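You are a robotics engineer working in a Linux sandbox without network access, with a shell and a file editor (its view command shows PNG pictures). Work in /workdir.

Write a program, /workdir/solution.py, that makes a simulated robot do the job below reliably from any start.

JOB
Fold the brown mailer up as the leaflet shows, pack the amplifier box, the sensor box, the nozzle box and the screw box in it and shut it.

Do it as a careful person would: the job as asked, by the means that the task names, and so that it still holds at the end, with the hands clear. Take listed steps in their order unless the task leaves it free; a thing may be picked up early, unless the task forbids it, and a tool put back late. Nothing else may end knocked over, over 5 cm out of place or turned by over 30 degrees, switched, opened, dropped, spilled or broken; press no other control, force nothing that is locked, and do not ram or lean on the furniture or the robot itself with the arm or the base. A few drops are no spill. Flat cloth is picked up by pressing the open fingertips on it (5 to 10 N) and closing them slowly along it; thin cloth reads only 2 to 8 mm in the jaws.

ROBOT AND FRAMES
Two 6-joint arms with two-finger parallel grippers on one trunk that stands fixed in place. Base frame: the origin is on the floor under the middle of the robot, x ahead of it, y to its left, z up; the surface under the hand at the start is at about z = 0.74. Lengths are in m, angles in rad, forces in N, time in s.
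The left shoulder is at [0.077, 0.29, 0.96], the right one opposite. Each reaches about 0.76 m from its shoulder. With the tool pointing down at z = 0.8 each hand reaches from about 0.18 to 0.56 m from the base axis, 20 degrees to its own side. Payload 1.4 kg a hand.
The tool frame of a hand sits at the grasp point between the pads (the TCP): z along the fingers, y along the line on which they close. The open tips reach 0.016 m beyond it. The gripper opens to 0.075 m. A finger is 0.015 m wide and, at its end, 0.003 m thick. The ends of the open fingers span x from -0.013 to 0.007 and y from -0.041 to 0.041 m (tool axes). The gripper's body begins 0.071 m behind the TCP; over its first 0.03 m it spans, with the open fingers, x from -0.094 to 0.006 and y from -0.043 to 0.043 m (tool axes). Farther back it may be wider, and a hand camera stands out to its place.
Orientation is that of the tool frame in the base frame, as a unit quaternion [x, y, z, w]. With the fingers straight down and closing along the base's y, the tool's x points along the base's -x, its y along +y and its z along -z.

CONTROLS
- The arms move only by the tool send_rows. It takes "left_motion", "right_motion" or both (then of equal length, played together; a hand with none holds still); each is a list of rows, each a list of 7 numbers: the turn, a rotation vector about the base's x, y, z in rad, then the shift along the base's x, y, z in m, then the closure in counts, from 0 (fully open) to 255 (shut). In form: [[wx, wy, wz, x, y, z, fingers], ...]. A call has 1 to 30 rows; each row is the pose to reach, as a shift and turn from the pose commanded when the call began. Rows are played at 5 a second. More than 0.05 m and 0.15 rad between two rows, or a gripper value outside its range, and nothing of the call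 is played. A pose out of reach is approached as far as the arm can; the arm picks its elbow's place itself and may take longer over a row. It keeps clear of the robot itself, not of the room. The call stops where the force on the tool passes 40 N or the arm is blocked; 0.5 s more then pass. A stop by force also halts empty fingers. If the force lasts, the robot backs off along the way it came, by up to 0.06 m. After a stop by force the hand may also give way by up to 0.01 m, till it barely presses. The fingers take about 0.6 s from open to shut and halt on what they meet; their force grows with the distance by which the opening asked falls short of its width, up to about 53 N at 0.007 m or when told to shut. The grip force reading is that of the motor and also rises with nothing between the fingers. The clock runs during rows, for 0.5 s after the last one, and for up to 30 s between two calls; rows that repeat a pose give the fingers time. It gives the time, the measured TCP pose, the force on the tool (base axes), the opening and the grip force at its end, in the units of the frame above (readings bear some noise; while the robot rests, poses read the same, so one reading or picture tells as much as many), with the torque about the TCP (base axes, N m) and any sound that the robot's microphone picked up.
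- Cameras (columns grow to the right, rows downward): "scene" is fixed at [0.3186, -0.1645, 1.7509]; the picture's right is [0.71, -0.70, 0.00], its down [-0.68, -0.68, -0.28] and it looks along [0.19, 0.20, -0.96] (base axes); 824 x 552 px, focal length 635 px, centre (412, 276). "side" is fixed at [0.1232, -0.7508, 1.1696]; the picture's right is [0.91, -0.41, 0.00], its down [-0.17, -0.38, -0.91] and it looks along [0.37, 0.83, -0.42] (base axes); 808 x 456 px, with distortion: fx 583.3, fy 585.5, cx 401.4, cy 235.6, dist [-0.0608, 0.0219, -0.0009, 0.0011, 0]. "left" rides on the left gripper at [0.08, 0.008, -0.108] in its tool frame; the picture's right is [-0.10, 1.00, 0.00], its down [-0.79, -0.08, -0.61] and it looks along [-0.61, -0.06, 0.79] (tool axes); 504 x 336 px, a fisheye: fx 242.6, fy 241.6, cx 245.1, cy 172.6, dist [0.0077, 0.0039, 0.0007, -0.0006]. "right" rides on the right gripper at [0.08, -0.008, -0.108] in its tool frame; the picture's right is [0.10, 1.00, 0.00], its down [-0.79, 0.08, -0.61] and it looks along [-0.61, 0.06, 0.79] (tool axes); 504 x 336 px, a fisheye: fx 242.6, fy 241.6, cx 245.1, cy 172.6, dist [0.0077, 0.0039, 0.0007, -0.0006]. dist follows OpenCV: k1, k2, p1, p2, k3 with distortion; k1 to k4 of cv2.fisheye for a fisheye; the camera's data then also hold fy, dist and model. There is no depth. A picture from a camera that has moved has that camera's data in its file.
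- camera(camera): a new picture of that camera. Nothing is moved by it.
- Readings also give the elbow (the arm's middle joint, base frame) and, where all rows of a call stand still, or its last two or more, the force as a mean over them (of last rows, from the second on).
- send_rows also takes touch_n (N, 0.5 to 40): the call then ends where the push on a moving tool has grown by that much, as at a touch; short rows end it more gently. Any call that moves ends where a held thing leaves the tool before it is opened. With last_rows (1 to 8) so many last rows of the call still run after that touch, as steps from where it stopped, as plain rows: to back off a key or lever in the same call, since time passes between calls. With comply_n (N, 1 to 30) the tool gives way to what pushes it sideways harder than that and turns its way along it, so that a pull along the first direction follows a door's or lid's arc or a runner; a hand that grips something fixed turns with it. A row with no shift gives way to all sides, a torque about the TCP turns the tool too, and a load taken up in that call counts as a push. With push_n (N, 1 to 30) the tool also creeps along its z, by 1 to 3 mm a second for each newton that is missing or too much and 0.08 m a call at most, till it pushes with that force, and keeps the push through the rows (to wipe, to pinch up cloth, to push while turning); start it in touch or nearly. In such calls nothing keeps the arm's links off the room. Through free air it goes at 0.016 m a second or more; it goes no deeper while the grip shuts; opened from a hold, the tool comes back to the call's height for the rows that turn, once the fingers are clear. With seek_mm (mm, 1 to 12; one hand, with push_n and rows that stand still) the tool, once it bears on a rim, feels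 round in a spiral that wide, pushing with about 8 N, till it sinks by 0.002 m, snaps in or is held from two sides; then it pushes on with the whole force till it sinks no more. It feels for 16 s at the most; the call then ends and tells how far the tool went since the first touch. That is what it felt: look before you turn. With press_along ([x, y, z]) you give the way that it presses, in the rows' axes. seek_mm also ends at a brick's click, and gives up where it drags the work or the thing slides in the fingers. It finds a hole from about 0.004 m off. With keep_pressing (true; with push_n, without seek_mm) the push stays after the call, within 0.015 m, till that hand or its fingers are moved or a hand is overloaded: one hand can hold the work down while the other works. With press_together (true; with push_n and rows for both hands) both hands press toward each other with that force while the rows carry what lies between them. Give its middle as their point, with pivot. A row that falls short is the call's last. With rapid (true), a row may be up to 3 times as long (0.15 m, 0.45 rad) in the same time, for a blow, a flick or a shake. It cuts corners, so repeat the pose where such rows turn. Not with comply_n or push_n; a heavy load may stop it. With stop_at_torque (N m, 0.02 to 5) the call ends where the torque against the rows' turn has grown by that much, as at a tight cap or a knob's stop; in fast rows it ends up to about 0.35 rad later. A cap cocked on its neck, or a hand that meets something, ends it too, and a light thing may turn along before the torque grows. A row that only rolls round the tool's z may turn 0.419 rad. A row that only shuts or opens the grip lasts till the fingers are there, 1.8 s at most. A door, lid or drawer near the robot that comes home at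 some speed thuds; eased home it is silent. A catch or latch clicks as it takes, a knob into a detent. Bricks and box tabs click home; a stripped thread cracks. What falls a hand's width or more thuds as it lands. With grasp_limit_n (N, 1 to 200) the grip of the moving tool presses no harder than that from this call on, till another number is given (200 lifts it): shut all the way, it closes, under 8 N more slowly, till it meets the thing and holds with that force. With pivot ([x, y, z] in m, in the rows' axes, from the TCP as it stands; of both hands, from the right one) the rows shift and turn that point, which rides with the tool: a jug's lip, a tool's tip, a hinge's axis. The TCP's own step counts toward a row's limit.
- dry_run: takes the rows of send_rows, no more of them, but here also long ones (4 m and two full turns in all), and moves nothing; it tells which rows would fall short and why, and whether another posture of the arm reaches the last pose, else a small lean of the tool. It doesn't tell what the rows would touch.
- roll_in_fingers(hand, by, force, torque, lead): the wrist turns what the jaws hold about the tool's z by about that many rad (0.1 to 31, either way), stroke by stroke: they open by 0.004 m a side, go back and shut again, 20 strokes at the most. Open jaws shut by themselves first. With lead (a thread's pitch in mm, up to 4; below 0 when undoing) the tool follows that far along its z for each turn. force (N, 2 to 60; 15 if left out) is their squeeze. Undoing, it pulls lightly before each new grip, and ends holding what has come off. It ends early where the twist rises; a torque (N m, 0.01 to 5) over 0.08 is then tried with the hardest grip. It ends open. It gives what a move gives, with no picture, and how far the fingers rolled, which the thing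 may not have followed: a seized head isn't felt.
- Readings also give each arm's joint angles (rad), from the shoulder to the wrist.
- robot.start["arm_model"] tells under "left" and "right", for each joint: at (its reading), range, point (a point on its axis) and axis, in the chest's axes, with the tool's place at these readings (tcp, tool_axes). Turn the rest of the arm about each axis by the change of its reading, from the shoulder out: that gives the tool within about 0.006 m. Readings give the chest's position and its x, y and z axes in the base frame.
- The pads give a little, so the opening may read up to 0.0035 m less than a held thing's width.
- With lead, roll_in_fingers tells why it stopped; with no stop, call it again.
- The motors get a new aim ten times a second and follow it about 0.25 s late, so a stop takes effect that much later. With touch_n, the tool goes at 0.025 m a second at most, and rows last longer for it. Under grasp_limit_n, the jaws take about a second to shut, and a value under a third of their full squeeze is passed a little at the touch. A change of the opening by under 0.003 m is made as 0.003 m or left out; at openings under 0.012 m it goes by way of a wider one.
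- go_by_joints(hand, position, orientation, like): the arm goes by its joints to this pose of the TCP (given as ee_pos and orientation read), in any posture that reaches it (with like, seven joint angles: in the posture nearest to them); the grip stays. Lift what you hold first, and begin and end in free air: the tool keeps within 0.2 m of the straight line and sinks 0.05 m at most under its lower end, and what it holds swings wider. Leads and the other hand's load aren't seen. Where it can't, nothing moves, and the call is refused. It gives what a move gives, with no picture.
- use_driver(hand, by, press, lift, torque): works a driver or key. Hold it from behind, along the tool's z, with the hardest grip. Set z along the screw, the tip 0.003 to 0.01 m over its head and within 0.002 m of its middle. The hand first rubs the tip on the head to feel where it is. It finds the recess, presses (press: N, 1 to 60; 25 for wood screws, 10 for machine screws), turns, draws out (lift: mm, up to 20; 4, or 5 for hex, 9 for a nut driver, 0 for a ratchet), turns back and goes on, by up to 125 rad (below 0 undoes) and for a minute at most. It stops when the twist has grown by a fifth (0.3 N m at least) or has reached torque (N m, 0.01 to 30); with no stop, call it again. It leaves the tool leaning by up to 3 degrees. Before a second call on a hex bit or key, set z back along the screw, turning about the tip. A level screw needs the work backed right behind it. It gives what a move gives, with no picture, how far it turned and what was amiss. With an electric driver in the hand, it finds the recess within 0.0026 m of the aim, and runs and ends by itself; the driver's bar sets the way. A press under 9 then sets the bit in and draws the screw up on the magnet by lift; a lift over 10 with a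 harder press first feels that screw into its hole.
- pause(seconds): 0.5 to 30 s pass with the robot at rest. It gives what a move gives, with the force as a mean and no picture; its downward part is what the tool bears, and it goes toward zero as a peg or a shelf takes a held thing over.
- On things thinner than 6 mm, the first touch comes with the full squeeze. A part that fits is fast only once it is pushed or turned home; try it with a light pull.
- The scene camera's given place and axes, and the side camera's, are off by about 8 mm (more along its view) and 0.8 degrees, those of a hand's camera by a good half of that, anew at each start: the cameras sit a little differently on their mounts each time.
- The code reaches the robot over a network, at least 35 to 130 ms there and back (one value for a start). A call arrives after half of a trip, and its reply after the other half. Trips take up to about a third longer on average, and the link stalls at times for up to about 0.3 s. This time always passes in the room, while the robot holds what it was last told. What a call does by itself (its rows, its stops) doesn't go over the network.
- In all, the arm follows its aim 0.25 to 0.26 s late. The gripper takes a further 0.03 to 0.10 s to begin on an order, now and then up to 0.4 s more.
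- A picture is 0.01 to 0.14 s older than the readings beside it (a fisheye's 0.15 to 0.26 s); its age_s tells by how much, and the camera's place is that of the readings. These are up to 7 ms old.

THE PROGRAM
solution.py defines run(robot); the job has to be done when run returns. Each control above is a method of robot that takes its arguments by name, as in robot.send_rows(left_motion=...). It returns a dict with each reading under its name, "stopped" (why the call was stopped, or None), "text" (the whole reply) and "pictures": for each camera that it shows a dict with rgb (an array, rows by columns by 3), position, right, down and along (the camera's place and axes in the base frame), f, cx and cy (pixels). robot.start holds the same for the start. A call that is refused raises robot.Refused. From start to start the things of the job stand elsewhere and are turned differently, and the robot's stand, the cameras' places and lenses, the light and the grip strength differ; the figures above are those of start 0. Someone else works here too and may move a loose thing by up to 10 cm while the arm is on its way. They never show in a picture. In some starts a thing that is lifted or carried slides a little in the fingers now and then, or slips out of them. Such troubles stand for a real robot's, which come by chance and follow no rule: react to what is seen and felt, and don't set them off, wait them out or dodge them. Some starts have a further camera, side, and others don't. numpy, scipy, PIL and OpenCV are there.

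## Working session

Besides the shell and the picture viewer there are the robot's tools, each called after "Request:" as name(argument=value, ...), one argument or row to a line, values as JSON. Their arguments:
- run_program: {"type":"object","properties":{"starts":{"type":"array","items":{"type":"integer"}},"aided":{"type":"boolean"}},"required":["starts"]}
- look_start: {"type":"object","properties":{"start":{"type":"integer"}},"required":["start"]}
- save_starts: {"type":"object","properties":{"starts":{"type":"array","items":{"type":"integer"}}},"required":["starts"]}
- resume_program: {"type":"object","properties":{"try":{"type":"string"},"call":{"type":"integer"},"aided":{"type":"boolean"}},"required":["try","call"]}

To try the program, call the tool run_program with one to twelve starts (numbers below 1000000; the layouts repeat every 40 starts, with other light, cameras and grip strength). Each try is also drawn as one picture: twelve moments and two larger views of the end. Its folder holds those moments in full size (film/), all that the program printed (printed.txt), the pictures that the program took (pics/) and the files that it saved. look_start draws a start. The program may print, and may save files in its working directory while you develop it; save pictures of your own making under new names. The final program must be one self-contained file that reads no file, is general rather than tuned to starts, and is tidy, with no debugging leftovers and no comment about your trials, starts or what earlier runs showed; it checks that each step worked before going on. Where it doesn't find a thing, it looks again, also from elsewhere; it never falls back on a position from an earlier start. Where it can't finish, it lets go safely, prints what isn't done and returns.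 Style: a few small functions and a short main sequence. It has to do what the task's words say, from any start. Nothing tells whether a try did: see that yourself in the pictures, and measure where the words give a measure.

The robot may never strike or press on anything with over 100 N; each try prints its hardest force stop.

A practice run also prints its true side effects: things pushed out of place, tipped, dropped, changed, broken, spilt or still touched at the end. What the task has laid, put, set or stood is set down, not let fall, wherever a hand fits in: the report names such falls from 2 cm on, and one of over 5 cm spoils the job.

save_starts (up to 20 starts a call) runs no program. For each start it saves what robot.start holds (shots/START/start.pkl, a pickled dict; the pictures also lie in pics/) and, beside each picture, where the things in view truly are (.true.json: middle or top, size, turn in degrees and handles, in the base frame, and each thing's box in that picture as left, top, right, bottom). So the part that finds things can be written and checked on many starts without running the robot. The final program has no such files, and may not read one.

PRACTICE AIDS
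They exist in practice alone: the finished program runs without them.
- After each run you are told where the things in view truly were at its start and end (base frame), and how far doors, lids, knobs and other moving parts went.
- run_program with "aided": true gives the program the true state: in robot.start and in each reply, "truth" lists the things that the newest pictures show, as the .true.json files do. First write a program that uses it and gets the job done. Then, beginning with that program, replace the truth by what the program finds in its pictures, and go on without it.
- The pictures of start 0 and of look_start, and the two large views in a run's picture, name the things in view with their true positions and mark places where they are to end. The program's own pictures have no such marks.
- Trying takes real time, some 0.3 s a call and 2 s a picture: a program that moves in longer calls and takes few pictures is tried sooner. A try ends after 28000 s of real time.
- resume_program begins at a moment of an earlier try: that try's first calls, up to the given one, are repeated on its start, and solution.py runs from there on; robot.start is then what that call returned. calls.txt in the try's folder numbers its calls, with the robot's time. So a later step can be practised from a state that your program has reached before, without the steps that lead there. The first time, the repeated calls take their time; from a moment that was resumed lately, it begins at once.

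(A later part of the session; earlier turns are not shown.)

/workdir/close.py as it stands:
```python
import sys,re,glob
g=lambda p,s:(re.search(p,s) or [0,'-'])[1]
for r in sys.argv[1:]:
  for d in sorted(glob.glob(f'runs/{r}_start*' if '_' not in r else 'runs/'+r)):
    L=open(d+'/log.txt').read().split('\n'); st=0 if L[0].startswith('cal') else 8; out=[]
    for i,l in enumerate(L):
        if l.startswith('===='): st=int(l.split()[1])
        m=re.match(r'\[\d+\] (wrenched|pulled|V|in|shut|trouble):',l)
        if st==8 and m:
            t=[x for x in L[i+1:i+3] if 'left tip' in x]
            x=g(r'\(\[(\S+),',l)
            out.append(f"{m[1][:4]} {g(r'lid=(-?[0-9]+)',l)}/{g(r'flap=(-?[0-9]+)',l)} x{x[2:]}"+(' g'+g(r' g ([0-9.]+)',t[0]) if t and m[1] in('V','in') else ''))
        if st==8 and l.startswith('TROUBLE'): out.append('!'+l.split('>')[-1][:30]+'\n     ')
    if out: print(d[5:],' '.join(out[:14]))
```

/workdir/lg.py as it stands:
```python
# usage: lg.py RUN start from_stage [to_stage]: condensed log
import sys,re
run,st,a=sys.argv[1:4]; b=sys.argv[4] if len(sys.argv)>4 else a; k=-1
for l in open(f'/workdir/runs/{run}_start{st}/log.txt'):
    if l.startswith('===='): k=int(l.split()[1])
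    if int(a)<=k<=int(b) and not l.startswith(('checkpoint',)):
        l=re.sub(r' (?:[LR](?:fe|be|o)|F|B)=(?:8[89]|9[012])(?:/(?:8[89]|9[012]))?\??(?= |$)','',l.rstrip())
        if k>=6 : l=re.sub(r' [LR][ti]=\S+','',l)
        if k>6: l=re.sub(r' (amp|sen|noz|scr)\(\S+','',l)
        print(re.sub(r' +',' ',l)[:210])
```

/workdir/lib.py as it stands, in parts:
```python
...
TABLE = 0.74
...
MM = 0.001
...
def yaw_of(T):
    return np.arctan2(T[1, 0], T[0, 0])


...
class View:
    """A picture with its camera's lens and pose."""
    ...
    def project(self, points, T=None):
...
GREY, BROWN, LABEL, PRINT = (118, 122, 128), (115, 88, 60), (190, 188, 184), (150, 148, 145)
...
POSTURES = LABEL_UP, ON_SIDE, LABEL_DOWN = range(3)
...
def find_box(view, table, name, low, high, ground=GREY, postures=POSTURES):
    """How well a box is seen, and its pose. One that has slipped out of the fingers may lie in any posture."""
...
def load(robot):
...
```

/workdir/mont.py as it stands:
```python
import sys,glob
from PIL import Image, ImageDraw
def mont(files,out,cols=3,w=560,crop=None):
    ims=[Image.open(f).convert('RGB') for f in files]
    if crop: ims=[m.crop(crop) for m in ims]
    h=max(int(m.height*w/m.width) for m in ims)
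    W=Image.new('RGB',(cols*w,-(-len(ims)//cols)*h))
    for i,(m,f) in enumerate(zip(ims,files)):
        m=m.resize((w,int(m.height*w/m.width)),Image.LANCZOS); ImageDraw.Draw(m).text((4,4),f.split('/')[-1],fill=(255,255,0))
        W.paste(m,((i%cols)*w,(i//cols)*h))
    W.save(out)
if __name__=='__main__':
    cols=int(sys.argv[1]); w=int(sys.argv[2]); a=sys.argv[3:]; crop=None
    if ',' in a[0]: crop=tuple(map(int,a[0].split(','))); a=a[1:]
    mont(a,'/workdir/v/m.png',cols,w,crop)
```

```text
truly, at the end (base frame, m): brown mailer middle [0.276, 0.11, 0.741], turned -70.0 degrees; amplifier box middle [0.257, 0.164, 0.752], turned -149.0 degrees; brown mailer inside top [0.28, 0.112, 0.743], turned -70.0 degrees; sensor box middle [0.303, 0.126, 0.752], turned 108.0 degrees; nozzle box middle [0.294, 0.058, 0.752], turned -157.0 degrees; screw box middle [0.259, 0.101, 0.752], turned -69.0 degrees; brown mailer left lid wing middle [0.27, 0.195, 0.848], turned to 92.4 degrees (shut 90.0, open 0.0); brown mailer left wall top middle [0.245, 0.195, 0.8], turned to 89.7 degrees (shut 90.0, open 0.0); brown mailer left outer wall middle [0.243, 0.198, 0.771], turned to 89.5 degrees (shut 90.0, open 0.0); brown mailer left inner wall middle [0.246, 0.191, 0.771], turned to 89.6 degrees (shut 90.0, open 0.0); blue t-shirt middle [0.428, -0.652, 0.73], its own corners (two of the hem, then the upper outer ends) [[0.505, -0.468, 0.722], [0.577, -0.543, 0.722], [0.404, -0.652, 0.733], [0.458, -0.668, 0.729]], the middle of its top edge [0.634, -0.765, 0.732], 29% lying open; brown mailer tuck flap middle [0.285, 0.114, 0.899], turned to 86.8 degrees (shut 90.0, open 0.0); brown mailer lid middle [0.318, 0.126, 0.851], turned to 10.9 degrees (shut 90.0, open 0.0);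 brown mailer back wall middle [0.327, 0.129, 0.771], turned to 89.5 degrees (shut 90.0, open 0.0)
truly, parts that move: brown mailer left back ear turns from 90 (shut) to 0 (open) degrees: 0 at the start, -78.6 to 144.5 on the way, 89.5 at the end; brown mailer left outer wall turns from 90 (shut) to 0 (open) degrees: -0 at the start, -0 to 90 on the way, 89.5 at the end; brown mailer left wall top turns from 90 (shut) to 0 (open) degrees: 0 at the start, 0 to 97.6 on the way, 89.7 at the end; brown mailer left inner wall turns from 90 (shut) to 0 (open) degrees: 0 at the start, 0 to 109.7 on the way, 89.6 at the end; brown mailer left lid wing turns from 90 (shut) to 0 (open) degrees: 0 at the start, 0 to 172 on the way, 92.4 at the end; brown mailer back wall turns from 90 (shut) to 0 (open) degrees: -0 at the start, -0 to 162.5 on the way, 89.5 at the end; brown mailer left front ear turns from 90 (shut) to 0 (open) degrees: -0 at the start, -77.1 to 151.5 on the way, 89.5 at the end; brown mailer lid turns from 90 (shut) to 0 (open) degrees: -0 at the start, -47.7 to 46 on the way, 10.9 at the end
FAILED 8 Failed('it does not stay folded')
real 2403 troubles ["move_box: Failed('the box has been moved')", "shut_lid: Failed('it found no way there; nothing moved')", "shut_lid: Failed('it found no way there; nothing moved')", "shut_lid: Failed('it found no way there; nothing moved')"]

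start 29: the program ran to its end; ended at 1205 s after 449 calls; force stops 0; side effects: none; picture: runs/114_start29/film.png
truly, at the start (base frame, m): brown mailer middle [0.421, -0.144, 0.741], turned 83.0 degrees; amplifier box middle [0.305, 0.16, 0.749], turned 101.0 degrees; brown mailer inside top [0.417, -0.143, 0.743], turned 83.0 degrees; sensor box middle [0.487, 0.143, 0.749], turned -124.0 degrees; nozzle box middle [0.488, -0.399, 0.749], turned -128.0 degrees; screw box middle [0.296, -0.31, 0.749], turned -103.0 degrees; brown mailer left back ear middle [0.325, -0.246, 0.741], turned to 0.0 degrees (shut 90.0, open 0.0); brown mailer left outer wall middle [0.405, -0.265, 0.741], turned to -0.0 degrees (shut 90.0, open 0.0); brown mailer left wall top middle [0.4, -0.297, 0.741], turned to 0.0 degrees (shut 90.0, open 0.0); brown mailer left inner wall middle [0.396, -0.329, 0.741], turned to 0.0 degrees (shut 90.0, open 0.0); brown mailer left lid wing middle [0.244, -0.225, 0.741], turned to 0.0 degrees (shut 90.0, open 0.0); brown mailer back wall middle [0.338, -0.133, 0.741], turned to -0.0 degrees (shut 90.0, open 0.0); brown mailer right lid wing middle [0.27, -0.02, 0.741], turned to 0.0 degrees (shut 90.0, open 0.0); brown mailer left front ear middle [0.487, -0.267, 0.741], turned to -0.0 degrees (shut 90.0, open 0.0); brown mailer lid middle [0.257, -0.122, 0.741], turned to -0.0 degrees (shut 90.0, open 0.0); brown mailer right back ear middle [0.354, -0.02, 0.741], turned to 0.0 degrees (shut 90.0, open 0.0)
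truly, at the end (base frame, m): spare lead coupler middle [0.238, 0.698, 0.807], turned 0.0 degrees; spare lead coupler middle [0.178, 0.716, 0.807], turned 0.0 degrees
truly, parts that move: brown mailer left back ear turns from 90 (shut) to 0 (open) degrees: 0 at the start, -78.8 to 148.3 on the way, 89.5 at the end; brown mailer left outer wall turns from 90 (shut) to 0 (open) degrees: -0 at the start, -0 to 90 on the way, 89.5 at the end; brown mailer left wall top turns from 90 (shut) to 0 (open) degrees: 0 at the start, 0 to 98.1 on the way, 89.7 at the end; brown mailer left inner wall turns from 90 (shut) to 0 (open) degrees: 0 at the start, 0 to 108.9 on the way, 89.5 at the end; brown mailer left lid wing turns from 90 (shut) to 0 (open) degrees: 0 at the start, 0 to 172 on the way, 91.6 at the end; brown mailer back wall turns from 90 (shut) to 0 (open) degrees: -0 at the start, -0 to 162.6 on the way, 91.2 at the end; brown mailer right lid wing turns from 90 (shut) to 0 (open) degrees: 0 at the start, 0 to 172 on the way, 94.2 at the end; brown mailer left front ear turns from 90 (shut) to 0 (open) degrees: -0 at the start, -76.9 to 155.7 on the way, 89.5 at the end
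END [449] SEE-left q0.98 [401.9  -7.4] 4.2 err [-0.1 -4.4] 0.2 F=90/89 B=92/91 lid=90/91 flap=90/88 amp(9,54,12,-5,t0) sen(27,4,12,86,t0) noz(3,-52,12,2,t0) scr(-16,-3,12,-89,t0)
real 2205 troubles []

start 9: the program ran to its end; ended at 1246 s after 459 calls; force stops 0; side effects: none; picture: runs/114_start9/film.png
truly, at the start (base frame, m): brown mailer middle [0.452, 0.032, 0.741], turned -122.0 degrees; amplifier box middle [0.361, 0.265, 0.749], turned 174.0 degrees; brown mailer inside top [0.456, 0.03, 0.743], turned -122.0 degrees; sensor box middle [0.575, 0.402, 0.749], turned 61.0 degrees; nozzle box middle [0.421, -0.225, 0.749], turned 111.0 degrees; screw box middle [0.538, -0.285, 0.749], turned 148.0 degrees; brown mailer front wall middle [0.382, 0.075, 0.741], turned to 0.0 degrees (shut 90.0, open 0.0); brown mailer left front ear middle [0.442, 0.171, 0.741], turned to -0.0 degrees (shut 90.0, open 0.0); brown mailer right front ear middle [0.323, -0.022, 0.741], turned to -0.0 degrees (shut 90.0, open 0.0); brown mailer left outer wall middle [0.516, 0.136, 0.741], turned to -0.0 degrees (shut 90.0, open 0.0); brown mailer right outer wall middle [0.388, -0.072, 0.741], turned to -0.0 degrees (shut 90.0, open 0.0); brown mailer left wall top middle [0.533, 0.164, 0.741], turned to 0.0 degrees (shut 90.0, open 0.0); brown mailer right wall top middle [0.371, -0.1, 0.741], turned to 0.0 degrees (shut 90.0, open 0.0); brown mailer left inner wall middle [0.55, 0.191, 0.741], turned to 0.0 degrees (shut 90.0, open 0.0); brown mailer back wall middle [0.523, -0.012, 0.741], turned to -0.0 degrees (shut 90.0, open 0.0); brown mailer right inner wall middle [0.354, -0.127, 0.741], turned to 0.0 degrees (shut 90.0, open 0.0)
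truly, at the end (base frame, m): spare lead plug middle [0.063, 0.848, 0.816], turned 0.0 degrees; spare lead plug middle [0.103, 0.866, 0.816], turned 0.0 degrees; spare lead coupler middle [0.288, 0.848, 0.807], turned 0.0 degrees; spare lead coupler middle [0.228, 0.866, 0.807], turned 0.0 degrees
truly, parts that move: brown mailer front wall turns from 90 (shut) to 0 (open) degrees: 0 at the start, 0 to 162.2 on the way, 89.2 at the end; brown mailer left front ear turns from 90 (shut) to 0 (open) degrees: -0 at the start, -76.7 to 152.5 on the way, 89.5 at the end; brown mailer right front ear turns from 90 (shut) to 0 (open) degrees: -0 at the start, -76.7 to 152.1 on the way, 89.5 at the end; brown mailer left outer wall turns from 90 (shut) to 0 (open) degrees: -0 at the start, -0 to 90 on the way, 89.5 at the end; brown mailer right outer wall turns from 90 (shut) to 0 (open) degrees: -0 at the start, -0 to 90.4 on the way, 89.5 at the end; brown mailer left wall top turns from 90 (shut) to 0 (open) degrees: 0 at the start, -0.1 to 97.9 on the way, 85.5 at the end; brown mailer right wall top turns from 90 (shut) to 0 (open) degrees: 0 at the start, 0 to 93.7 on the way, 89.4 at the end; brown mailer left inner wall turns from 90 (shut) to 0 (open) degrees: 0 at the start, 0 to 110.3 on the way, 93.8 at the end
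END [459] SEE-left q0.99 [414.   -6.9] -0.8 err [ 1.  -3.9] 0.2 F=90/89 B=92/91 lid=90/91 flap=90/88 amp(9,55,12,-4,t0) sen(29,1,12,86,t0) noz(5,-51,12,0,t0) scr(-16,-2,12,89,t0)
real 2324 troubles []

start 7: the program ran to its end; ended at 1140 s after 440 calls; force stops 0; side effects: none; picture: runs/114_start7/film.png
truly, at the start (base frame, m): brown mailer middle [0.446, -0.116, 0.741], turned 36.0 degrees; amplifier box middle [0.421, 0.236, 0.749], turned -22.0 degrees; brown mailer inside top [0.443, -0.113, 0.743], turned 36.0 degrees; sensor box middle [0.529, 0.197, 0.749], turned 61.0 degrees; nozzle box middle [0.491, -0.365, 0.749], turned 10.0 degrees; screw box middle [0.447, -0.46, 0.749], turned 72.0 degrees; brown mailer tuck flap middle [0.303, 0.08, 0.741], turned to -0.0 degrees (shut 90.0, open 0.0); brown mailer lid middle [0.349, 0.017, 0.741], turned to -0.0 degrees (shut 90.0, open 0.0); brown mailer right lid wing middle [0.432, 0.078, 0.741], turned to 0.0 degrees (shut 90.0, open 0.0); brown mailer left lid wing middle [0.265, -0.043, 0.741], turned to 0.0 degrees (shut 90.0, open 0.0); brown mailer back wall middle [0.397, -0.049, 0.741], turned to -0.0 degrees (shut 90.0, open 0.0); brown mailer left wall top middle [0.32, -0.207, 0.741], turned to -0.0 degrees (shut 90.0, open 0.0); brown mailer left inner wall middle [0.294, -0.226, 0.741], turned to -0.0 degrees (shut 90.0, open 0.0); brown mailer left outer wall middle [0.346, -0.188, 0.741], turned to -0.0 degrees (shut 90.0, open 0.0); brown mailer left back ear middle [0.306, -0.117, 0.741], turned to 0.0 degrees (shut 90.0, open 0.0); brown mailer right back ear middle [0.49, 0.016, 0.741], turned to 0.0 degrees (shut 90.0, open 0.0)
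truly, at the end (base frame, m): spare lead plug middle [0.063, 0.698, 0.816], turned 0.0 degrees; spare lead plug middle [0.103, 0.716, 0.816], turned 0.0 degrees; spare lead coupler middle [0.228, 0.716, 0.807], turned 0.0 degrees; spare lead coupler middle [0.288, 0.698, 0.807], turned 0.0 degrees
truly, parts that move: brown mailer tuck flap turns from 90 (shut) to 0 (open) degrees: -0 at the start, -15.3 to 142.8 on the way, 88.3 at the end; brown mailer lid turns from 90 (shut) to 0 (open) degrees: -0 at the start, -47.1 to 91.3 on the way, 91.3 at the end; brown mailer right lid wing turns from 90 (shut) to 0 (open) degrees: 0 at the start, 0 to 172 on the way, 94.9 at the end; brown mailer left lid wing turns from 90 (shut) to 0 (open) degrees: 0 at the start, 0 to 172 on the way, 89 at the end; brown mailer back wall turns from 90 (shut) to 0 (open) degrees: -0 at the start, -0 to 162.3 on the way, 91.2 at the end; brown mailer left wall top turns from 90 (shut) to 0 (open) degrees: -0 at the start, -0.1 to 97.7 on the way, 89.2 at the end; brown mailer left inner wall turns from 90 (shut) to 0 (open) degrees: -0 at the start, -0.1 to 111.4 on the way, 90.1 at the end; brown mailer left outer wall turns from 90 (shut) to 0 (open) degrees: -0 at the start, -0 to 90 on the way, 89.5 at the end
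END [440] SEE-left q0.99 [406.  -9.] 9.1 err [-1. -1.] 0.1 F=90/89 B=90/91 lid=90/91 flap=90/88 amp(8,56,12,-2,t0) sen(30,-2,12,89,t0) noz(4,-51,12,1,t0) scr(-17,-4,12,-87,t0)
real 2092 troubles ["move_box: Failed('the box has been moved')"]

start 11: the program ran to its end; ended at 1255 s after 470 calls; force stops 0; side effects: none; picture: runs/114_start11/film.png
truly, at the start (base frame, m): brown mailer middle [0.445, -0.083, 0.741], turned -81.0 degrees; amplifier box middle [0.566, 0.187, 0.749], turned -25.0 degrees; brown mailer inside top [0.449, -0.083, 0.743], turned -81.0 degrees; sensor box middle [0.358, 0.18, 0.749], turned 18.0 degrees; nozzle box middle [0.602, -0.252, 0.749], turned -125.0 degrees; screw box middle [0.509, -0.401, 0.749], turned -96.0 degrees; brown mailer right front ear middle [0.383, -0.209, 0.741], turned to -0.0 degrees (shut 90.0, open 0.0); brown mailer left front ear middle [0.346, 0.015, 0.741], turned to -0.0 degrees (shut 90.0, open 0.0); brown mailer left inner wall middle [0.414, 0.101, 0.741], turned to 0.0 degrees (shut 90.0, open 0.0); brown mailer left wall top middle [0.419, 0.069, 0.741], turned to 0.0 degrees (shut 90.0, open 0.0); brown mailer left outer wall middle [0.425, 0.037, 0.741], turned to -0.0 degrees (shut 90.0, open 0.0); brown mailer front wall middle [0.363, -0.097, 0.741], turned to 0.0 degrees (shut 90.0, open 0.0); brown mailer right outer wall middle [0.465, -0.204, 0.741], turned to -0.0 degrees (shut 90.0, open 0.0); brown mailer right wall top middle [0.47, -0.236, 0.741], turned to 0.0 degrees (shut 90.0, open 0.0); brown mailer right inner wall middle [0.476, -0.267, 0.741], turned to 0.0 degrees (shut 90.0, open 0.0); brown mailer left back ear middle [0.507, 0.042, 0.741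], turned to 0.0 degrees (shut 90.0, open 0.0)
truly, at the end (base frame, m): brown mailer middle [0.409, -0.013, 0.741], turned -87.0 degrees; spare lead plug middle [0.063, 0.698, 0.816], turned 0.0 degrees; spare lead plug middle [0.103, 0.716, 0.816], turned 0.0 degrees; spare lead coupler middle [0.288, 0.698, 0.807], turned 0.0 degrees
truly, parts that move: brown mailer right front ear turns from 90 (shut) to 0 (open) degrees: -0 at the start, -76.5 to 151.7 on the way, 89.5 at the end; brown mailer left front ear turns from 90 (shut) to 0 (open) degrees: -0 at the start, -76.5 to 154.5 on the way, 89.5 at the end; brown mailer left inner wall turns from 90 (shut) to 0 (open) degrees: 0 at the start, -0.1 to 109.6 on the way, 89.1 at the end; brown mailer left wall top turns from 90 (shut) to 0 (open) degrees: 0 at the start, 0 to 98.6 on the way, 90.2 at the end; brown mailer left outer wall turns from 90 (shut) to 0 (open) degrees: -0 at the start, -0 to 90 on the way, 89.5 at the end; brown mailer front wall turns from 90 (shut) to 0 (open) degrees: 0 at the start, 0 to 162.1 on the way, 89.2 at the end; brown mailer right outer wall turns from 90 (shut) to 0 (open) degrees: -0 at the start, -0 to 90.2 on the way, 89.5 at the end; brown mailer right wall top turns from 90 (shut) to 0 (open) degrees: 0 at the start, 0 to 81.7 on the way, 80.6 at the end
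END [470] SEE-left q0.99 [410.5 -14.3] 3.3 err [ 1.5 -1.3] 0.3 F=90/89 B=92/91 lid=90/91 flap=90/88 amp(5,55,12,-4,t0) sen(30,2,12,84,t0) noz(6,-53,12,2,t0) scr(-15,-6,12,-89,t0)
real 2333 troubles []

start 18: the program ran to its end; ended at 1241 s after 484 calls; force stops 1, the hardest at 40 N; side effects: none; picture: runs/114_start18/film.png
truly, at the start (base frame, m): brown mailer middle [0.41, 0.004, 0.741], turned -73.0 degrees; amplifier box middle [0.381, 0.282, 0.749], turned -98.0 degrees; brown mailer inside top [0.414, 0.005, 0.743], turned -73.0 degrees; sensor box middle [0.622, 0.234, 0.749], turned 104.0 degrees; nozzle box middle [0.352, -0.32, 0.749], turned -38.0 degrees; screw box middle [0.491, -0.319, 0.749], turned 90.0 degrees; brown mailer right front ear middle [0.365, -0.129, 0.741], turned to -0.0 degrees (shut 90.0, open 0.0); brown mailer left front ear middle [0.299, 0.088, 0.741], turned to -0.0 degrees (shut 90.0, open 0.0); brown mailer right inner wall middle [0.465, -0.175, 0.741], turned to 0.0 degrees (shut 90.0, open 0.0); brown mailer right wall top middle [0.455, -0.145, 0.741], turned to 0.0 degrees (shut 90.0, open 0.0); brown mailer right outer wall middle [0.446, -0.114, 0.741], turned to -0.0 degrees (shut 90.0, open 0.0); brown mailer left outer wall middle [0.375, 0.121, 0.741], turned to -0.0 degrees (shut 90.0, open 0.0); brown mailer left wall top middle [0.365, 0.152, 0.741], turned to 0.0 degrees (shut 90.0, open 0.0); brown mailer front wall middle [0.331, -0.021, 0.741], turned to 0.0 degrees (shut 90.0, open 0.0); brown mailer left inner wall middle [0.356, 0.182, 0.741], turned to 0.0 degrees (shut 90.0, open 0.0); brown mailer right back ear middle [0.521, -0.081, 0.741], turned to 0.0 degrees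 (shut 90.0, open 0.0)
truly, at the end (base frame, m): spare lead plug middle [0.053, 0.766, 0.816], turned 0.0 degrees; spare lead plug middle [0.013, 0.748, 0.816], turned 0.0 degrees
truly, parts that move: brown mailer right front ear turns from 90 (shut) to 0 (open) degrees: -0 at the start, -77 to 151.7 on the way, 89.5 at the end; brown mailer left front ear turns from 90 (shut) to 0 (open) degrees: -0 at the start, -77 to 151.7 on the way, 89.5 at the end; brown mailer right inner wall turns from 90 (shut) to 0 (open) degrees: 0 at the start, -0.1 to 111.7 on the way, 98.1 at the end; brown mailer right wall top turns from 90 (shut) to 0 (open) degrees: 0 at the start, 0 to 82.6 on the way, 80.9 at the end; brown mailer right outer wall turns from 90 (shut) to 0 (open) degrees: -0 at the start, -0 to 90.4 on the way, 89.5 at the end; brown mailer left outer wall turns from 90 (shut) to 0 (open) degrees: -0 at the start, -0 to 90 on the way, 89.5 at the end; brown mailer left wall top turns from 90 (shut) to 0 (open) degrees: 0 at the start, 0 to 97.5 on the way, 89.4 at the end; brown mailer front wall turns from 90 (shut) to 0 (open) degrees: 0 at the start, 0 to 162.3 on the way, 89.2 at the end
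END [484] SEE-left q0.99 [400.8 -14.7] 5.5 err [-1.2 -4.7] -0.5 F=90/89 B=91/91 lid=90/91 flap=90/88 amp(8,57,12,-3,t0) sen(27,5,12,84,t0) noz(-1,-53,12,2,t0) scr(-18,-3,12,88,t0)
real 2337 troubles ["fold_wing: Failed('the wing was not between the fingers')"]

start 16: the program ran to its end; ended at 1273 s after 463 calls; force stops 0; side effects: none; picture: runs/114_start16/film.png
truly, at the start (base frame, m): brown mailer middle [0.358, -0.025, 0.741], turned -108.0 degrees; amplifier box middle [0.331, 0.231, 0.749], turned 2.0 degrees; brown mailer inside top [0.361, -0.027, 0.743], turned -108.0 degrees; sensor box middle [0.474, 0.241, 0.749], turned 159.0 degrees; nozzle box middle [0.435, -0.295, 0.749], turned -19.0 degrees; screw box middle [0.554, -0.277, 0.749], turned -141.0 degrees; brown mailer left front ear middle [0.315, 0.108, 0.741], turned to -0.0 degrees (shut 90.0, open 0.0); brown mailer left outer wall middle [0.395, 0.091, 0.741], turned to -0.0 degrees (shut 90.0, open 0.0); brown mailer left wall top middle [0.405, 0.122, 0.741], turned to 0.0 degrees (shut 90.0, open 0.0); brown mailer left inner wall middle [0.415, 0.152, 0.741], turned to 0.0 degrees (shut 90.0, open 0.0); brown mailer front wall middle [0.279, 0.0, 0.741], turned to 0.0 degrees (shut 90.0, open 0.0); brown mailer left back ear middle [0.47, 0.058, 0.741], turned to 0.0 degrees (shut 90.0, open 0.0); brown mailer back wall middle [0.437, -0.051, 0.741], turned to -0.0 degrees (shut 90.0, open 0.0); brown mailer right front ear middle [0.245, -0.108, 0.741], turned to -0.0 degrees (shut 90.0, open 0.0); brown mailer left lid wing middle [0.546, 0.022, 0.741], turned to 0.0 degrees (shut 90.0, open 0.0); brown mailer right outer wall middle [0.32, -0.142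, 0.741], turned to -0.0 degrees (shut 90.0, open 0.0)
truly, at the end (base frame, m): blue t-shirt middle [0.428, -0.652, 0.73], its own corners (two of the hem, then the upper outer ends) [[0.505, -0.468, 0.722], [0.577, -0.543, 0.722], [0.404, -0.652, 0.733], [0.458, -0.668, 0.729]], the middle of its top edge [0.634, -0.765, 0.732], 29% lying open
truly, parts that move: brown mailer left front ear turns from 90 (shut) to 0 (open) degrees: -0 at the start, -74.8 to 150 on the way, 89.5 at the end; brown mailer left outer wall turns from 90 (shut) to 0 (open) degrees: -0 at the start, -0 to 89.9 on the way, 89.5 at the end; brown mailer left wall top turns from 90 (shut) to 0 (open) degrees: 0 at the start, -0.4 to 97.9 on the way, 88.9 at the end; brown mailer left inner wall turns from 90 (shut) to 0 (open) degrees: 0 at the start, 0 to 106.8 on the way, 90.4 at the end; brown mailer front wall turns from 90 (shut) to 0 (open) degrees: 0 at the start, 0 to 161.6 on the way, 89.2 at the end; brown mailer left back ear turns from 90 (shut) to 0 (open) degrees: 0 at the start, -78.3 to 89.5 on the way, 89.5 at the end; brown mailer back wall turns from 90 (shut) to 0 (open) degrees: -0 at the start, -0 to 162.3 on the way, 91.2 at the end; brown mailer right front ear turns from 90 (shut) to 0 (open) degrees: -0 at the start, -74.8 to 152.7 on the way, 89.5 at the end
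END [463] SEE-left q0.99 [382.6  -4.7] 0.5 err [1.6 0.3] -0.5 F=90/89 B=92/91 lid=90/91 flap=90/88 amp(8,54,12,-4,t0) sen(27,3,12,85,t0) noz(1,-55,12,2,t0) scr(-20,-4,12,88,t0)
real 2462 troubles []

start 3: the program ran to its end; ended at 1230 s after 472 calls; force stops 0; side effects: none; picture: runs/114_start3/film.png
truly, at the start (base frame, m): brown mailer middle [0.37, 0.06, 0.741], turned -101.0 degrees; amplifier box middle [0.54, 0.353, 0.749], turned 74.0 degrees; brown mailer inside top [0.374, 0.06, 0.743], turned -101.0 degrees; sensor box middle [0.427, 0.378, 0.749], turned -149.0 degrees; nozzle box middle [0.456, -0.18, 0.749], turned 13.0 degrees; screw box middle [0.587, -0.23, 0.749], turned -46.0 degrees; brown mailer right inner wall middle [0.333, -0.122, 0.741], turned to 0.0 degrees (shut 90.0, open 0.0); brown mailer right wall top middle [0.339, -0.091, 0.741], turned to 0.0 degrees (shut 90.0, open 0.0); brown mailer right outer wall middle [0.346, -0.06, 0.741], turned to -0.0 degrees (shut 90.0, open 0.0); brown mailer right front ear middle [0.268, -0.035, 0.741], turned to -0.0 degrees (shut 90.0, open 0.0); brown mailer right back ear middle [0.428, -0.067, 0.741], turned to 0.0 degrees (shut 90.0, open 0.0); brown mailer front wall middle [0.289, 0.077, 0.741], turned to 0.0 degrees (shut 90.0, open 0.0); brown mailer right lid wing middle [0.511, -0.073, 0.741], turned to 0.0 degrees (shut 90.0, open 0.0); brown mailer back wall middle [0.452, 0.044, 0.741], turned to -0.0 degrees (shut 90.0, open 0.0); brown mailer lid middle [0.531, 0.028, 0.741], turned to -0.0 degrees (shut 90.0, open 0.0); spare lead coupler middle [0.238, 0.898, 0.807], turned 0.0 degrees
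truly, at the end (base frame, m): blue t-shirt middle [0.478, -0.552, 0.73], its own corners (two of the hem, then the upper outer ends) [[0.555, -0.368, 0.722], [0.627, -0.443, 0.722], [0.454, -0.552, 0.733], [0.508, -0.568, 0.729]], the middle of its top edge [0.684, -0.665, 0.732], 29% lying open
truly, parts that move: brown mailer right inner wall turns from 90 (shut) to 0 (open) degrees: 0 at the start, -0.9 to 112.3 on the way, 95.4 at the end; brown mailer right wall top turns from 90 (shut) to 0 (open) degrees: 0 at the start, 0 to 84.8 on the way, 83.6 at the end; brown mailer right outer wall turns from 90 (shut) to 0 (open) degrees: -0 at the start, -0 to 90.4 on the way, 89.5 at the end; brown mailer right front ear turns from 90 (shut) to 0 (open) degrees: -0 at the start, -76.7 to 150.3 on the way, 89.5 at the end; brown mailer right back ear turns from 90 (shut) to 0 (open) degrees: 0 at the start, -78 to 147.4 on the way, 89.5 at the end; brown mailer front wall turns from 90 (shut) to 0 (open) degrees: 0 at the start, 0 to 162.2 on the way, 89.3 at the end; brown mailer right lid wing turns from 90 (shut) to 0 (open) degrees: 0 at the start, 0 to 172 on the way, 94.9 at the end; brown mailer back wall turns from 90 (shut) to 0 (open) degrees: -0 at the start, -0 to 162.3 on the way, 91.2 at the end
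END [472] SEE-left q0.99 [390.2  -8.7] 3.6 err [ 1.2 -3.7] -0.4 F=90/89 B=92/91 lid=90/91 flap=90/88 amp(7,53,12,-2,t0) sen(31,-4,12,-89,t0) noz(6,-53,12,2,t0) scr(-18,-5,12,90,t0)
real 2223 troubles ["move_box: Failed('the box has been moved')"]

start 24: the program ran to its end; ended at 1410 s after 583 calls; force stops 0; side effects: none; picture: runs/114_start24/film.png
truly, at the start (base frame, m): brown mailer middle [0.411, 0.002, 0.741], turned -65.0 degrees; amplifier box middle [0.461, 0.256, 0.749], turned -95.0 degrees; brown mailer inside top [0.414, 0.003, 0.743], turned -65.0 degrees; sensor box middle [0.38, 0.296, 0.749], turned 23.0 degrees; nozzle box middle [0.582, -0.249, 0.749], turned -168.0 degrees; screw box middle [0.609, -0.122, 0.749], turned 87.0 degrees; brown mailer left inner wall middle [0.333, 0.171, 0.741], turned to 0.0 degrees (shut 90.0, open 0.0); brown mailer left wall top middle [0.346, 0.143, 0.741], turned to 0.0 degrees (shut 90.0, open 0.0); brown mailer left outer wall middle [0.36, 0.113, 0.741], turned to -0.0 degrees (shut 90.0, open 0.0); brown mailer left back ear middle [0.438, 0.139, 0.741], turned to 0.0 degrees (shut 90.0, open 0.0); brown mailer left front ear middle [0.289, 0.071, 0.741], turned to -0.0 degrees (shut 90.0, open 0.0); brown mailer left lid wing middle [0.518, 0.164, 0.741], turned to 0.0 degrees (shut 90.0, open 0.0); brown mailer back wall middle [0.486, 0.036, 0.741], turned to -0.0 degrees (shut 90.0, open 0.0); brown mailer front wall middle [0.336, -0.033, 0.741], turned to 0.0 degrees (shut 90.0, open 0.0); brown mailer lid middle [0.56, 0.07, 0.741], turned to -0.0 degrees (shut 90.0, open 0.0); blue t-shirt middle [0.478, -0.602, 0.73], its own corners (two of the hem, then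 the upper outer ends) [[0.555, -0.418, 0.722], [0.627, -0.493, 0.722], [0.454, -0.602, 0.733], [0.508, -0.618, 0.729]], the middle of its top edge [0.684, -0.715, 0.732], 29% lying open
truly, at the end (base frame, m): brown mailer middle [0.402, -0.004, 0.741], turned -86.0 degrees; blue t-shirt middle [0.478, -0.602, 0.73], its own corners (two of the hem, then the upper outer ends) [[0.555, -0.418, 0.722], [0.627, -0.493, 0.722], [0.454, -0.602, 0.733], [0.508, -0.618, 0.729]], the middle of its top edge [0.684, -0.715, 0.732], 29% lying open
truly, parts that move: brown mailer left inner wall turns from 90 (shut) to 0 (open) degrees: 0 at the start, 0 to 111 on the way, 89.5 at the end; brown mailer left wall top turns from 90 (shut) to 0 (open) degrees: 0 at the start, 0 to 97.6 on the way, 89.8 at the end; brown mailer left outer wall turns from 90 (shut) to 0 (open) degrees: -0 at the start, -0 to 90 on the way, 89.5 at the end; brown mailer left back ear turns from 90 (shut) to 0 (open) degrees: 0 at the start, -78.8 to 145 on the way, 89.5 at the end; brown mailer left front ear turns from 90 (shut) to 0 (open) degrees: -0 at the start, -77.3 to 151 on the way, 89.5 at the end; brown mailer left lid wing turns from 90 (shut) to 0 (open) degrees: 0 at the start, 0 to 172 on the way, 93 at the end; brown mailer back wall turns from 90 (shut) to 0 (open) degrees: -0 at the start, -0.1 to 162.6 on the way, 91.1 at the end; brown mailer front wall turns from 90 (shut) to 0 (open) degrees: 0 at the start, 0 to 162.3 on the way, 89.3 at the end
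END [583] SEE-left q0.99 [401.9  -6.5] 3.8 err [-0.1 -2.5] -0.2 F=90/89 B=92/91 lid=90/91 flap=90/88 amp(6,51,12,-4,t0) sen(28,-6,12,89,t0) noz(0,-51,12,0,t0) scr(-19,-3,12,-90,t0)
real 2504 troubles ["move_box: Failed('the box has been moved')"]
```

```bash
cd /workdir; python3 lg.py 114 27 6 7 | sed -E 's/ +/ /g; s/[LR](fe|be|o|t|i)=\S+ //g' | grep -E "screw|TROUBLE|STOP" | cut -c1-120 | tail -22; python3 close.py 114; python3 lg.py 114 28 7 9 | sed -E 's/ +/ /g; s/[LR](fe|be|o|t|i)=\S+ //g; s/ (amp|sen|noz|scr)\(\S+//g; s/B=\S+ //; s/F=9\S+ //' | cut -c1-150 | sed -n 4,52p
```

```text
 packed screw 0.50 [ 12. -47.3 0. ]
 box screw 0.60 [ 582.8 -315.6]
 box screw 0.77 [ 575.8 -307.6]
 hand sees screw 0.78 [52. -4.]
TROUBLE <function move_box at 0x7f81bd44a160> Failed('the box has been moved')
 packed screw 0.50 [ 12. -47.3 0. ]
 box screw 0.60 [ 582.8 -315.6]
 box screw 0.77 [ 575.8 -307.6]
 hand sees screw 0.78 [52. -4.]
TROUBLE <function move_box at 0x7f81bd44a160> Failed('the box has been moved')
 packed screw 0.50 [ 12. -47.3 0. ]
 box screw 0.60 [ 582.8 -315.6]
 box screw 0.76 [ 576.8 -308.6]
 hand sees screw 0.77 [50. -3.]
TROUBLE <function move_box at 0x7f81bd44a160> Failed('the box has been moved')
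 packed screw 0.50 [ 12. -47.3 0. ]
 box screw 0.60 [ 582.8 -315.6]
 box screw 0.77 [ 576.8 -307.6]
 hand sees screw 0.78 [50. -4.]
TROUBLE <function move_box at 0x7f81bd44a160> Failed('the box has been moved')
 packed screw 0.50 [ 12. -47.3 0. ]
<run_path>.Failed: the screw box could not be put in
114_start11 wren -41/103 x42 pull 30/67 x418 V 20/144 x422 g2.5 in 62/143 x418 g3.0 shut 91/93 x409
114_start16 wren -41/104 x392 pull 22/84 x389 V 14/142 x389 g2.0 in 60/143 x387 g3.0 shut 91/92 x381
114_start18 wren -41/104 x411 pull 24/87 x408 V 21/141 x409 g1.9 in 70/139 x409 g2.8 shut 91/91 x402
114_start24 wren -41/103 x41 pull 24/85 x409 V 18/136 x409 g1.3 in 63/140 x409 g3.5 shut 92/89 x402
114_start25 wren -41/104 x409 pull 23/86 x407 V 21/136 x407 g1.7 in 64/139 x413 g3.4 shut 92/88 x4
114_start26 wren -40/103 x414 pull 24/84 x413 V 15/143 x412 g3.4 in 61/144 x409 g3.5 shut 92/94 x403
114_start28 wren -39/102 x394 pull 27/78 x393 V 16/144 x393 g3.5 in 46/147 x378 g3.8 shut 14/121 x372 ! Failed('it found no way there
      trou 11/87 x28 ! Failed('it found no way there
      trou 11/87 x277 ! Failed('it found no way there
      trou 11/87 x276
114_start29 wren -41/104 x411 pull 23/86 x409 V 17/143 x409 g2.2 in 64/143 x409 g2.6 shut 91/92 x402
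114_start3 wren -40/103 x402 pull 24/82 x399 V 15/143 x399 g3.6 in 61/145 x397 g3.7 shut 92/95 x389
114_start7 wren -38/101 x418 pull 25/80 x417 V 15/142 x416 g2.9 in 64/141 x414 g3.1 shut 91/92 x407
114_start9 wren -41/103 x422 pull 23/86 x419 V 15/140 x419 g1.2 in 63/142 x419 g3.5 shut 91/91 x413
[381] flat: Lw=1? lid=-16 flap=-2 Rw=172 | ([0.395, -0.005, 0.741], 9.0, 0)
 left tip [-50.9 53.1 44.2] goal [-52.3 49. 47. ] F [ 0.3 1.2 14.6] w 2.4 g 58.6 rot 2.5
[385] SEE q0.98 [394.8 -4.6] 8.0 err [1.8 2.4] -0.0 lid=-22/-21? Rw=97/95?
[391] wrenched: Lw=112 lid=-19 flap=-2? Rw=95? | ([0.391, -0.007, 0.741], 7.0, 0)
 right tip [-52.7 -47.7 42.7] goal [-49.1 -47. 47. ] F [ 0.2 -0.6 14.7] w 2.4 g 59.2 rot 0.9
[395] flat: Lw=172 lid=-17 flap=-2 Rw=95 | ([0.396, -0.014, 0.741], 4.0, 0)
 right tip [-51.9 -46.4 42.7] goal [-51.1 -42.2 47. ] F [-0.3 -2.2 15.8] w 2.6 g 59.5 rot 2.8
[399] SEE q0.99 [397.4 -9. ] 6.1 err [3.4 3. ] 0.1 lid=-22/-25? Lw=90/93? Rw=96/95?
==== 8 shut t 1073 real 1898
[404] wrenched: Lw=93 lid=-39 flap=102 Rw=95 | ([0.394, -0.012, 0.741], 6.0, 0)
 left tip [118.3 39.7 143.4] goal [114.6 35.9 144.6] F [0.6 1.5 5.7] w 2.2 g 54.8 rot 0.3
 right tip [-52.5 -47.7 44. ] goal [-50.2 -45.5 47. ] F [ 2.7 -1. 16.1] w 2.4 g 59.1 rot 0.8
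[409] pulled: Lw=93 lid=27 flap=78 Rw=95 | ([0.393, -0.012, 0.741], 6.0, 0)
 left tip [ 25.6 37.6 145.8] goal [ 39.4 32.6 156.1] F [-8. 3.3 2.3] w 73.0 g 1.0 rot 3.5
 right tip [-50.6 -62.9 53.3] goal [-49.1 -62.6 55. ] F [ 1.5 0.9 12.4] w 1.9 g 59.2 rot 0.3
 keep [-4 0 0] [ -0.7 -7.4 -10.2]
 keep [-4.1 0. -1.8] [-0.5 -7.8 -8.7]
 keep [-4.2 0. -3. ] [ 0. -8.2 -7.1]
 keep [-4.2 0. -3. ] [-7.7 -8. -0.4]
 keep [-5.6 0. -3. ] [-5.7 -8.3 0.9]
 keep [-6.6 0. -2.8] [-4.5 -8.4 1.5]
 keep [-7.4 0. -2.6] [11.7 -7.5 16.9]
 keep [-5.3 0. 0.5] [10.9 -5.6 12. ]
 keep [-3.4 0. 2.6] [ 9.8 -6.5 6.7]
 keep [-1.6 0. 3.8] [ 6.5 -7.3 -1.9]
[420] V: Lw=93 lid=16 flap=144 Rw=95 | ([0.393, -0.013, 0.742], 6.0, 0)
 left tip [ 20.9 37.3 116.8] goal [ 20.2 30.1 123.5] F [ 6.6 -1.5 1.6] w 32.4 g 3.5 rot 2.1
 right tip [-50.7 -62. 53.3] goal [-49. -61.6 55. ] F [ 0.6 -0.8 12.8] w 1.9 g 58.3 rot 0.4
 keep [-3 0 2] [ 6.5 -6.6 1. ]
 keep [-2. 0. 2.2] [ 6.2 -6. 0.1]
 keep [-2. 0. 2.2] [ 4.6 -5.9 3. ]
 keep [-2. 0. 2.7] [ 4.2 -4.4 9.2]
 STOP 427 send_rows stopped in row 1 (left hand): the held thing left the tool; the commanded p
 keep [-2. 0. 4.4] [ 2.8 -2.7 7.2]
 keep [-2. 0. 5.5] [ 2.5 -2.9 5.7]
 keep [-2. 0. 5.5] [ 3.2 -2.1 4. ]
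 keep [-2. 0. 5.5] [ 2.8 -1.3 5.9]
[432] in: Lw=93 lid=46 flap=147 Rw=95 | ([0.378, -0.018, 0.741], 8.0, 0)
 left tip [ 9.7 34.4 77.3] goal [ 5. 33.2 72.7] F [-0.5 1.7 10.1] w 34.8 g 3.8 rot 1.3
[434] shut: Lw=93 lid=14 flap=121 Rw=95 | ([0.372, -0.021, 0.741], 9.0, 0)
 left tip [16.8 36.6 90.1] goal [-13.6 39.9 68.5] F [-1.8 2.8 22.4] w 60.7 g 3.3 rot 7.9
[440] SEE q0.87 [284.5 118.9] 24.0 err [2.5 3.9] -0.0 lid=90/10 flap=90/87 Lw=90/92 Rw=90/95?
[444] SEE-left q0.96 [281.4 115.8] 23.6 err [-0.6 0.8] -0.4 lid=10/10 flap=58/87 Lw=90/92 Rw=90/95
 TXT 447 ["left hand out of reach, approached as far as the arm can: row 7 (row 7: the arm would meet the robot's body; short by 0.005 m and 0.035 rad
 TXT 448 ["left hand out of reach, approached as far as the arm can: row 1 (row 1: the arm would meet the robot's body; short by 0.014 m and 0.105 rad
TROUBLE <function shut_lid at 0x7fa372a7f100> Failed('it found no way there; nothing moved')
[450] trouble: Lw=92? lid=11 flap=87 Rw=95 | ([0.28, 0.113, 0.741], 23.0, 0)
 right tip [-52.7 -49.2 44.6] goal [-51.2 -46.5 47. ] F [ 0.9 0.7 14.9] w 2.4 g 58.5 rot 0.8
[456] SEE q0.91 [281.4 115.8] 22.4 err [1.4 2.8] -0.6 lid=90/11 flap=90/87 Lw=90/92 Rw=90/95?
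```

```bash
cd /workdir; ls runs/114_start28/s4[0-4]*.jpg | tr '\n' ' '; ls runs/114_start27/pics | tail -24 | grep png | tr '\n' ' '; f=$(ls runs/114_start28/s4[0-3]*.jpg | tail -4); python3 mont.py 2 800 $f
```

```text
runs/114_start28/s403_side.jpg runs/114_start28/s408_side.jpg runs/114_start28/s419_side.jpg runs/114_start28/s431_side.jpg runs/114_start28/s433_side.jpg runs/114_start28/s449_scene.jpg 484_scene.png 487_left.png 491_right.png 492_scene.png 496_scene.png 497_scene.png 498_scene.png 501_left.png 505_right.png 506_scene.png 510_scene.png 511_scene.png 
```

View /workdir/v/m.png

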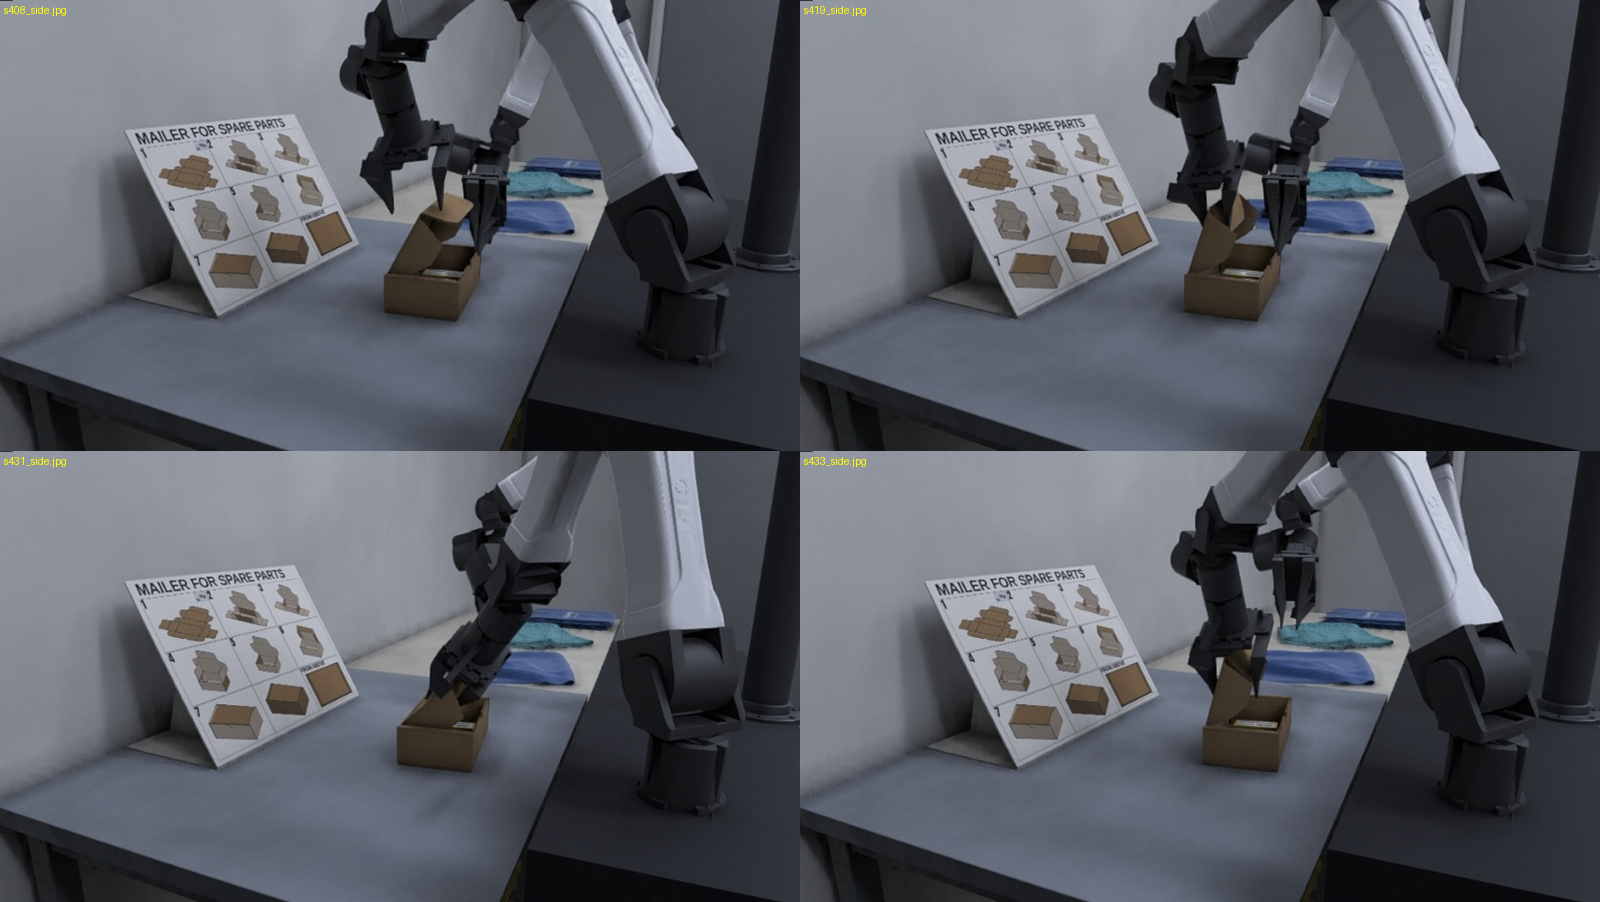

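```bash
cd /workdir; cat > t31.py <<'E'
from lib import *
import pickle,json,glob,time,sys
def pic(f):
    j=json.load(open(f[:-4]+'.json')); j['rgb']=cv2.imread(f)[...,::-1].copy(); return j
d='114_start27'
ck=pickle.load(open(f'runs/{d}/ck_6.pkl','rb')); e=ck['extra']['eye']; A=ck['arms'][1]
fs=sorted(glob.glob(f'runs/{d}/pics/*.png'))[-14:]; say([f.split('/')[-1] for f in fs])
ims=[]
for f in fs:
    if 'right' in f or '498' in f:
        v=View(pic(f),e['T'] if 'scene' in f else None); low,high=e['table']; c=np.array([0.576,-0.308])
        r=[find_box(v,e['table'],'screw',c-0.02,c+0.02,GREY,[p]) for p in POSTURES]
        say(f[-14:],*['%.2f %s %.0f'%(s,np.int32(b[:2,3]/MM),np.degrees(yaw_of(b))) for s,b in r])
        im=v.rgb[...,::-1]
        if 'scene' in f: u,w=np.int32(v.project(np.r_[c,TABLE])); im=im[w-40:w+40,u-60:u+60]
        ims.append(cv2.resize(im,(600,400),interpolation=cv2.INTER_CUBIC))
cv2.imwrite('v/m.png',np.hstack(ims[-3:]))
E
python3 t31.py
```

```text
['482_scene.png', '483_scene.png', '484_scene.png', '487_left.png', '491_right.png', '492_scene.png', '496_scene.png', '497_scene.png', '498_scene.png', '501_left.png', '505_right.png', '506_scene.png', '510_scene.png', '511_scene.png']
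/491_right.png 0.78 [ 620 -304] 92 0.76 [ 582 -308] 88 0.75 [ 590 -306] 93
/498_scene.png 0.28 [ 593 -346] 102 0.60 [ 583 -314] 84 0.50 [ 582 -313] 48
/505_right.png 0.79 [ 621 -304] 92 0.75 [ 582 -308] 88 0.76 [ 590 -307] 93
```

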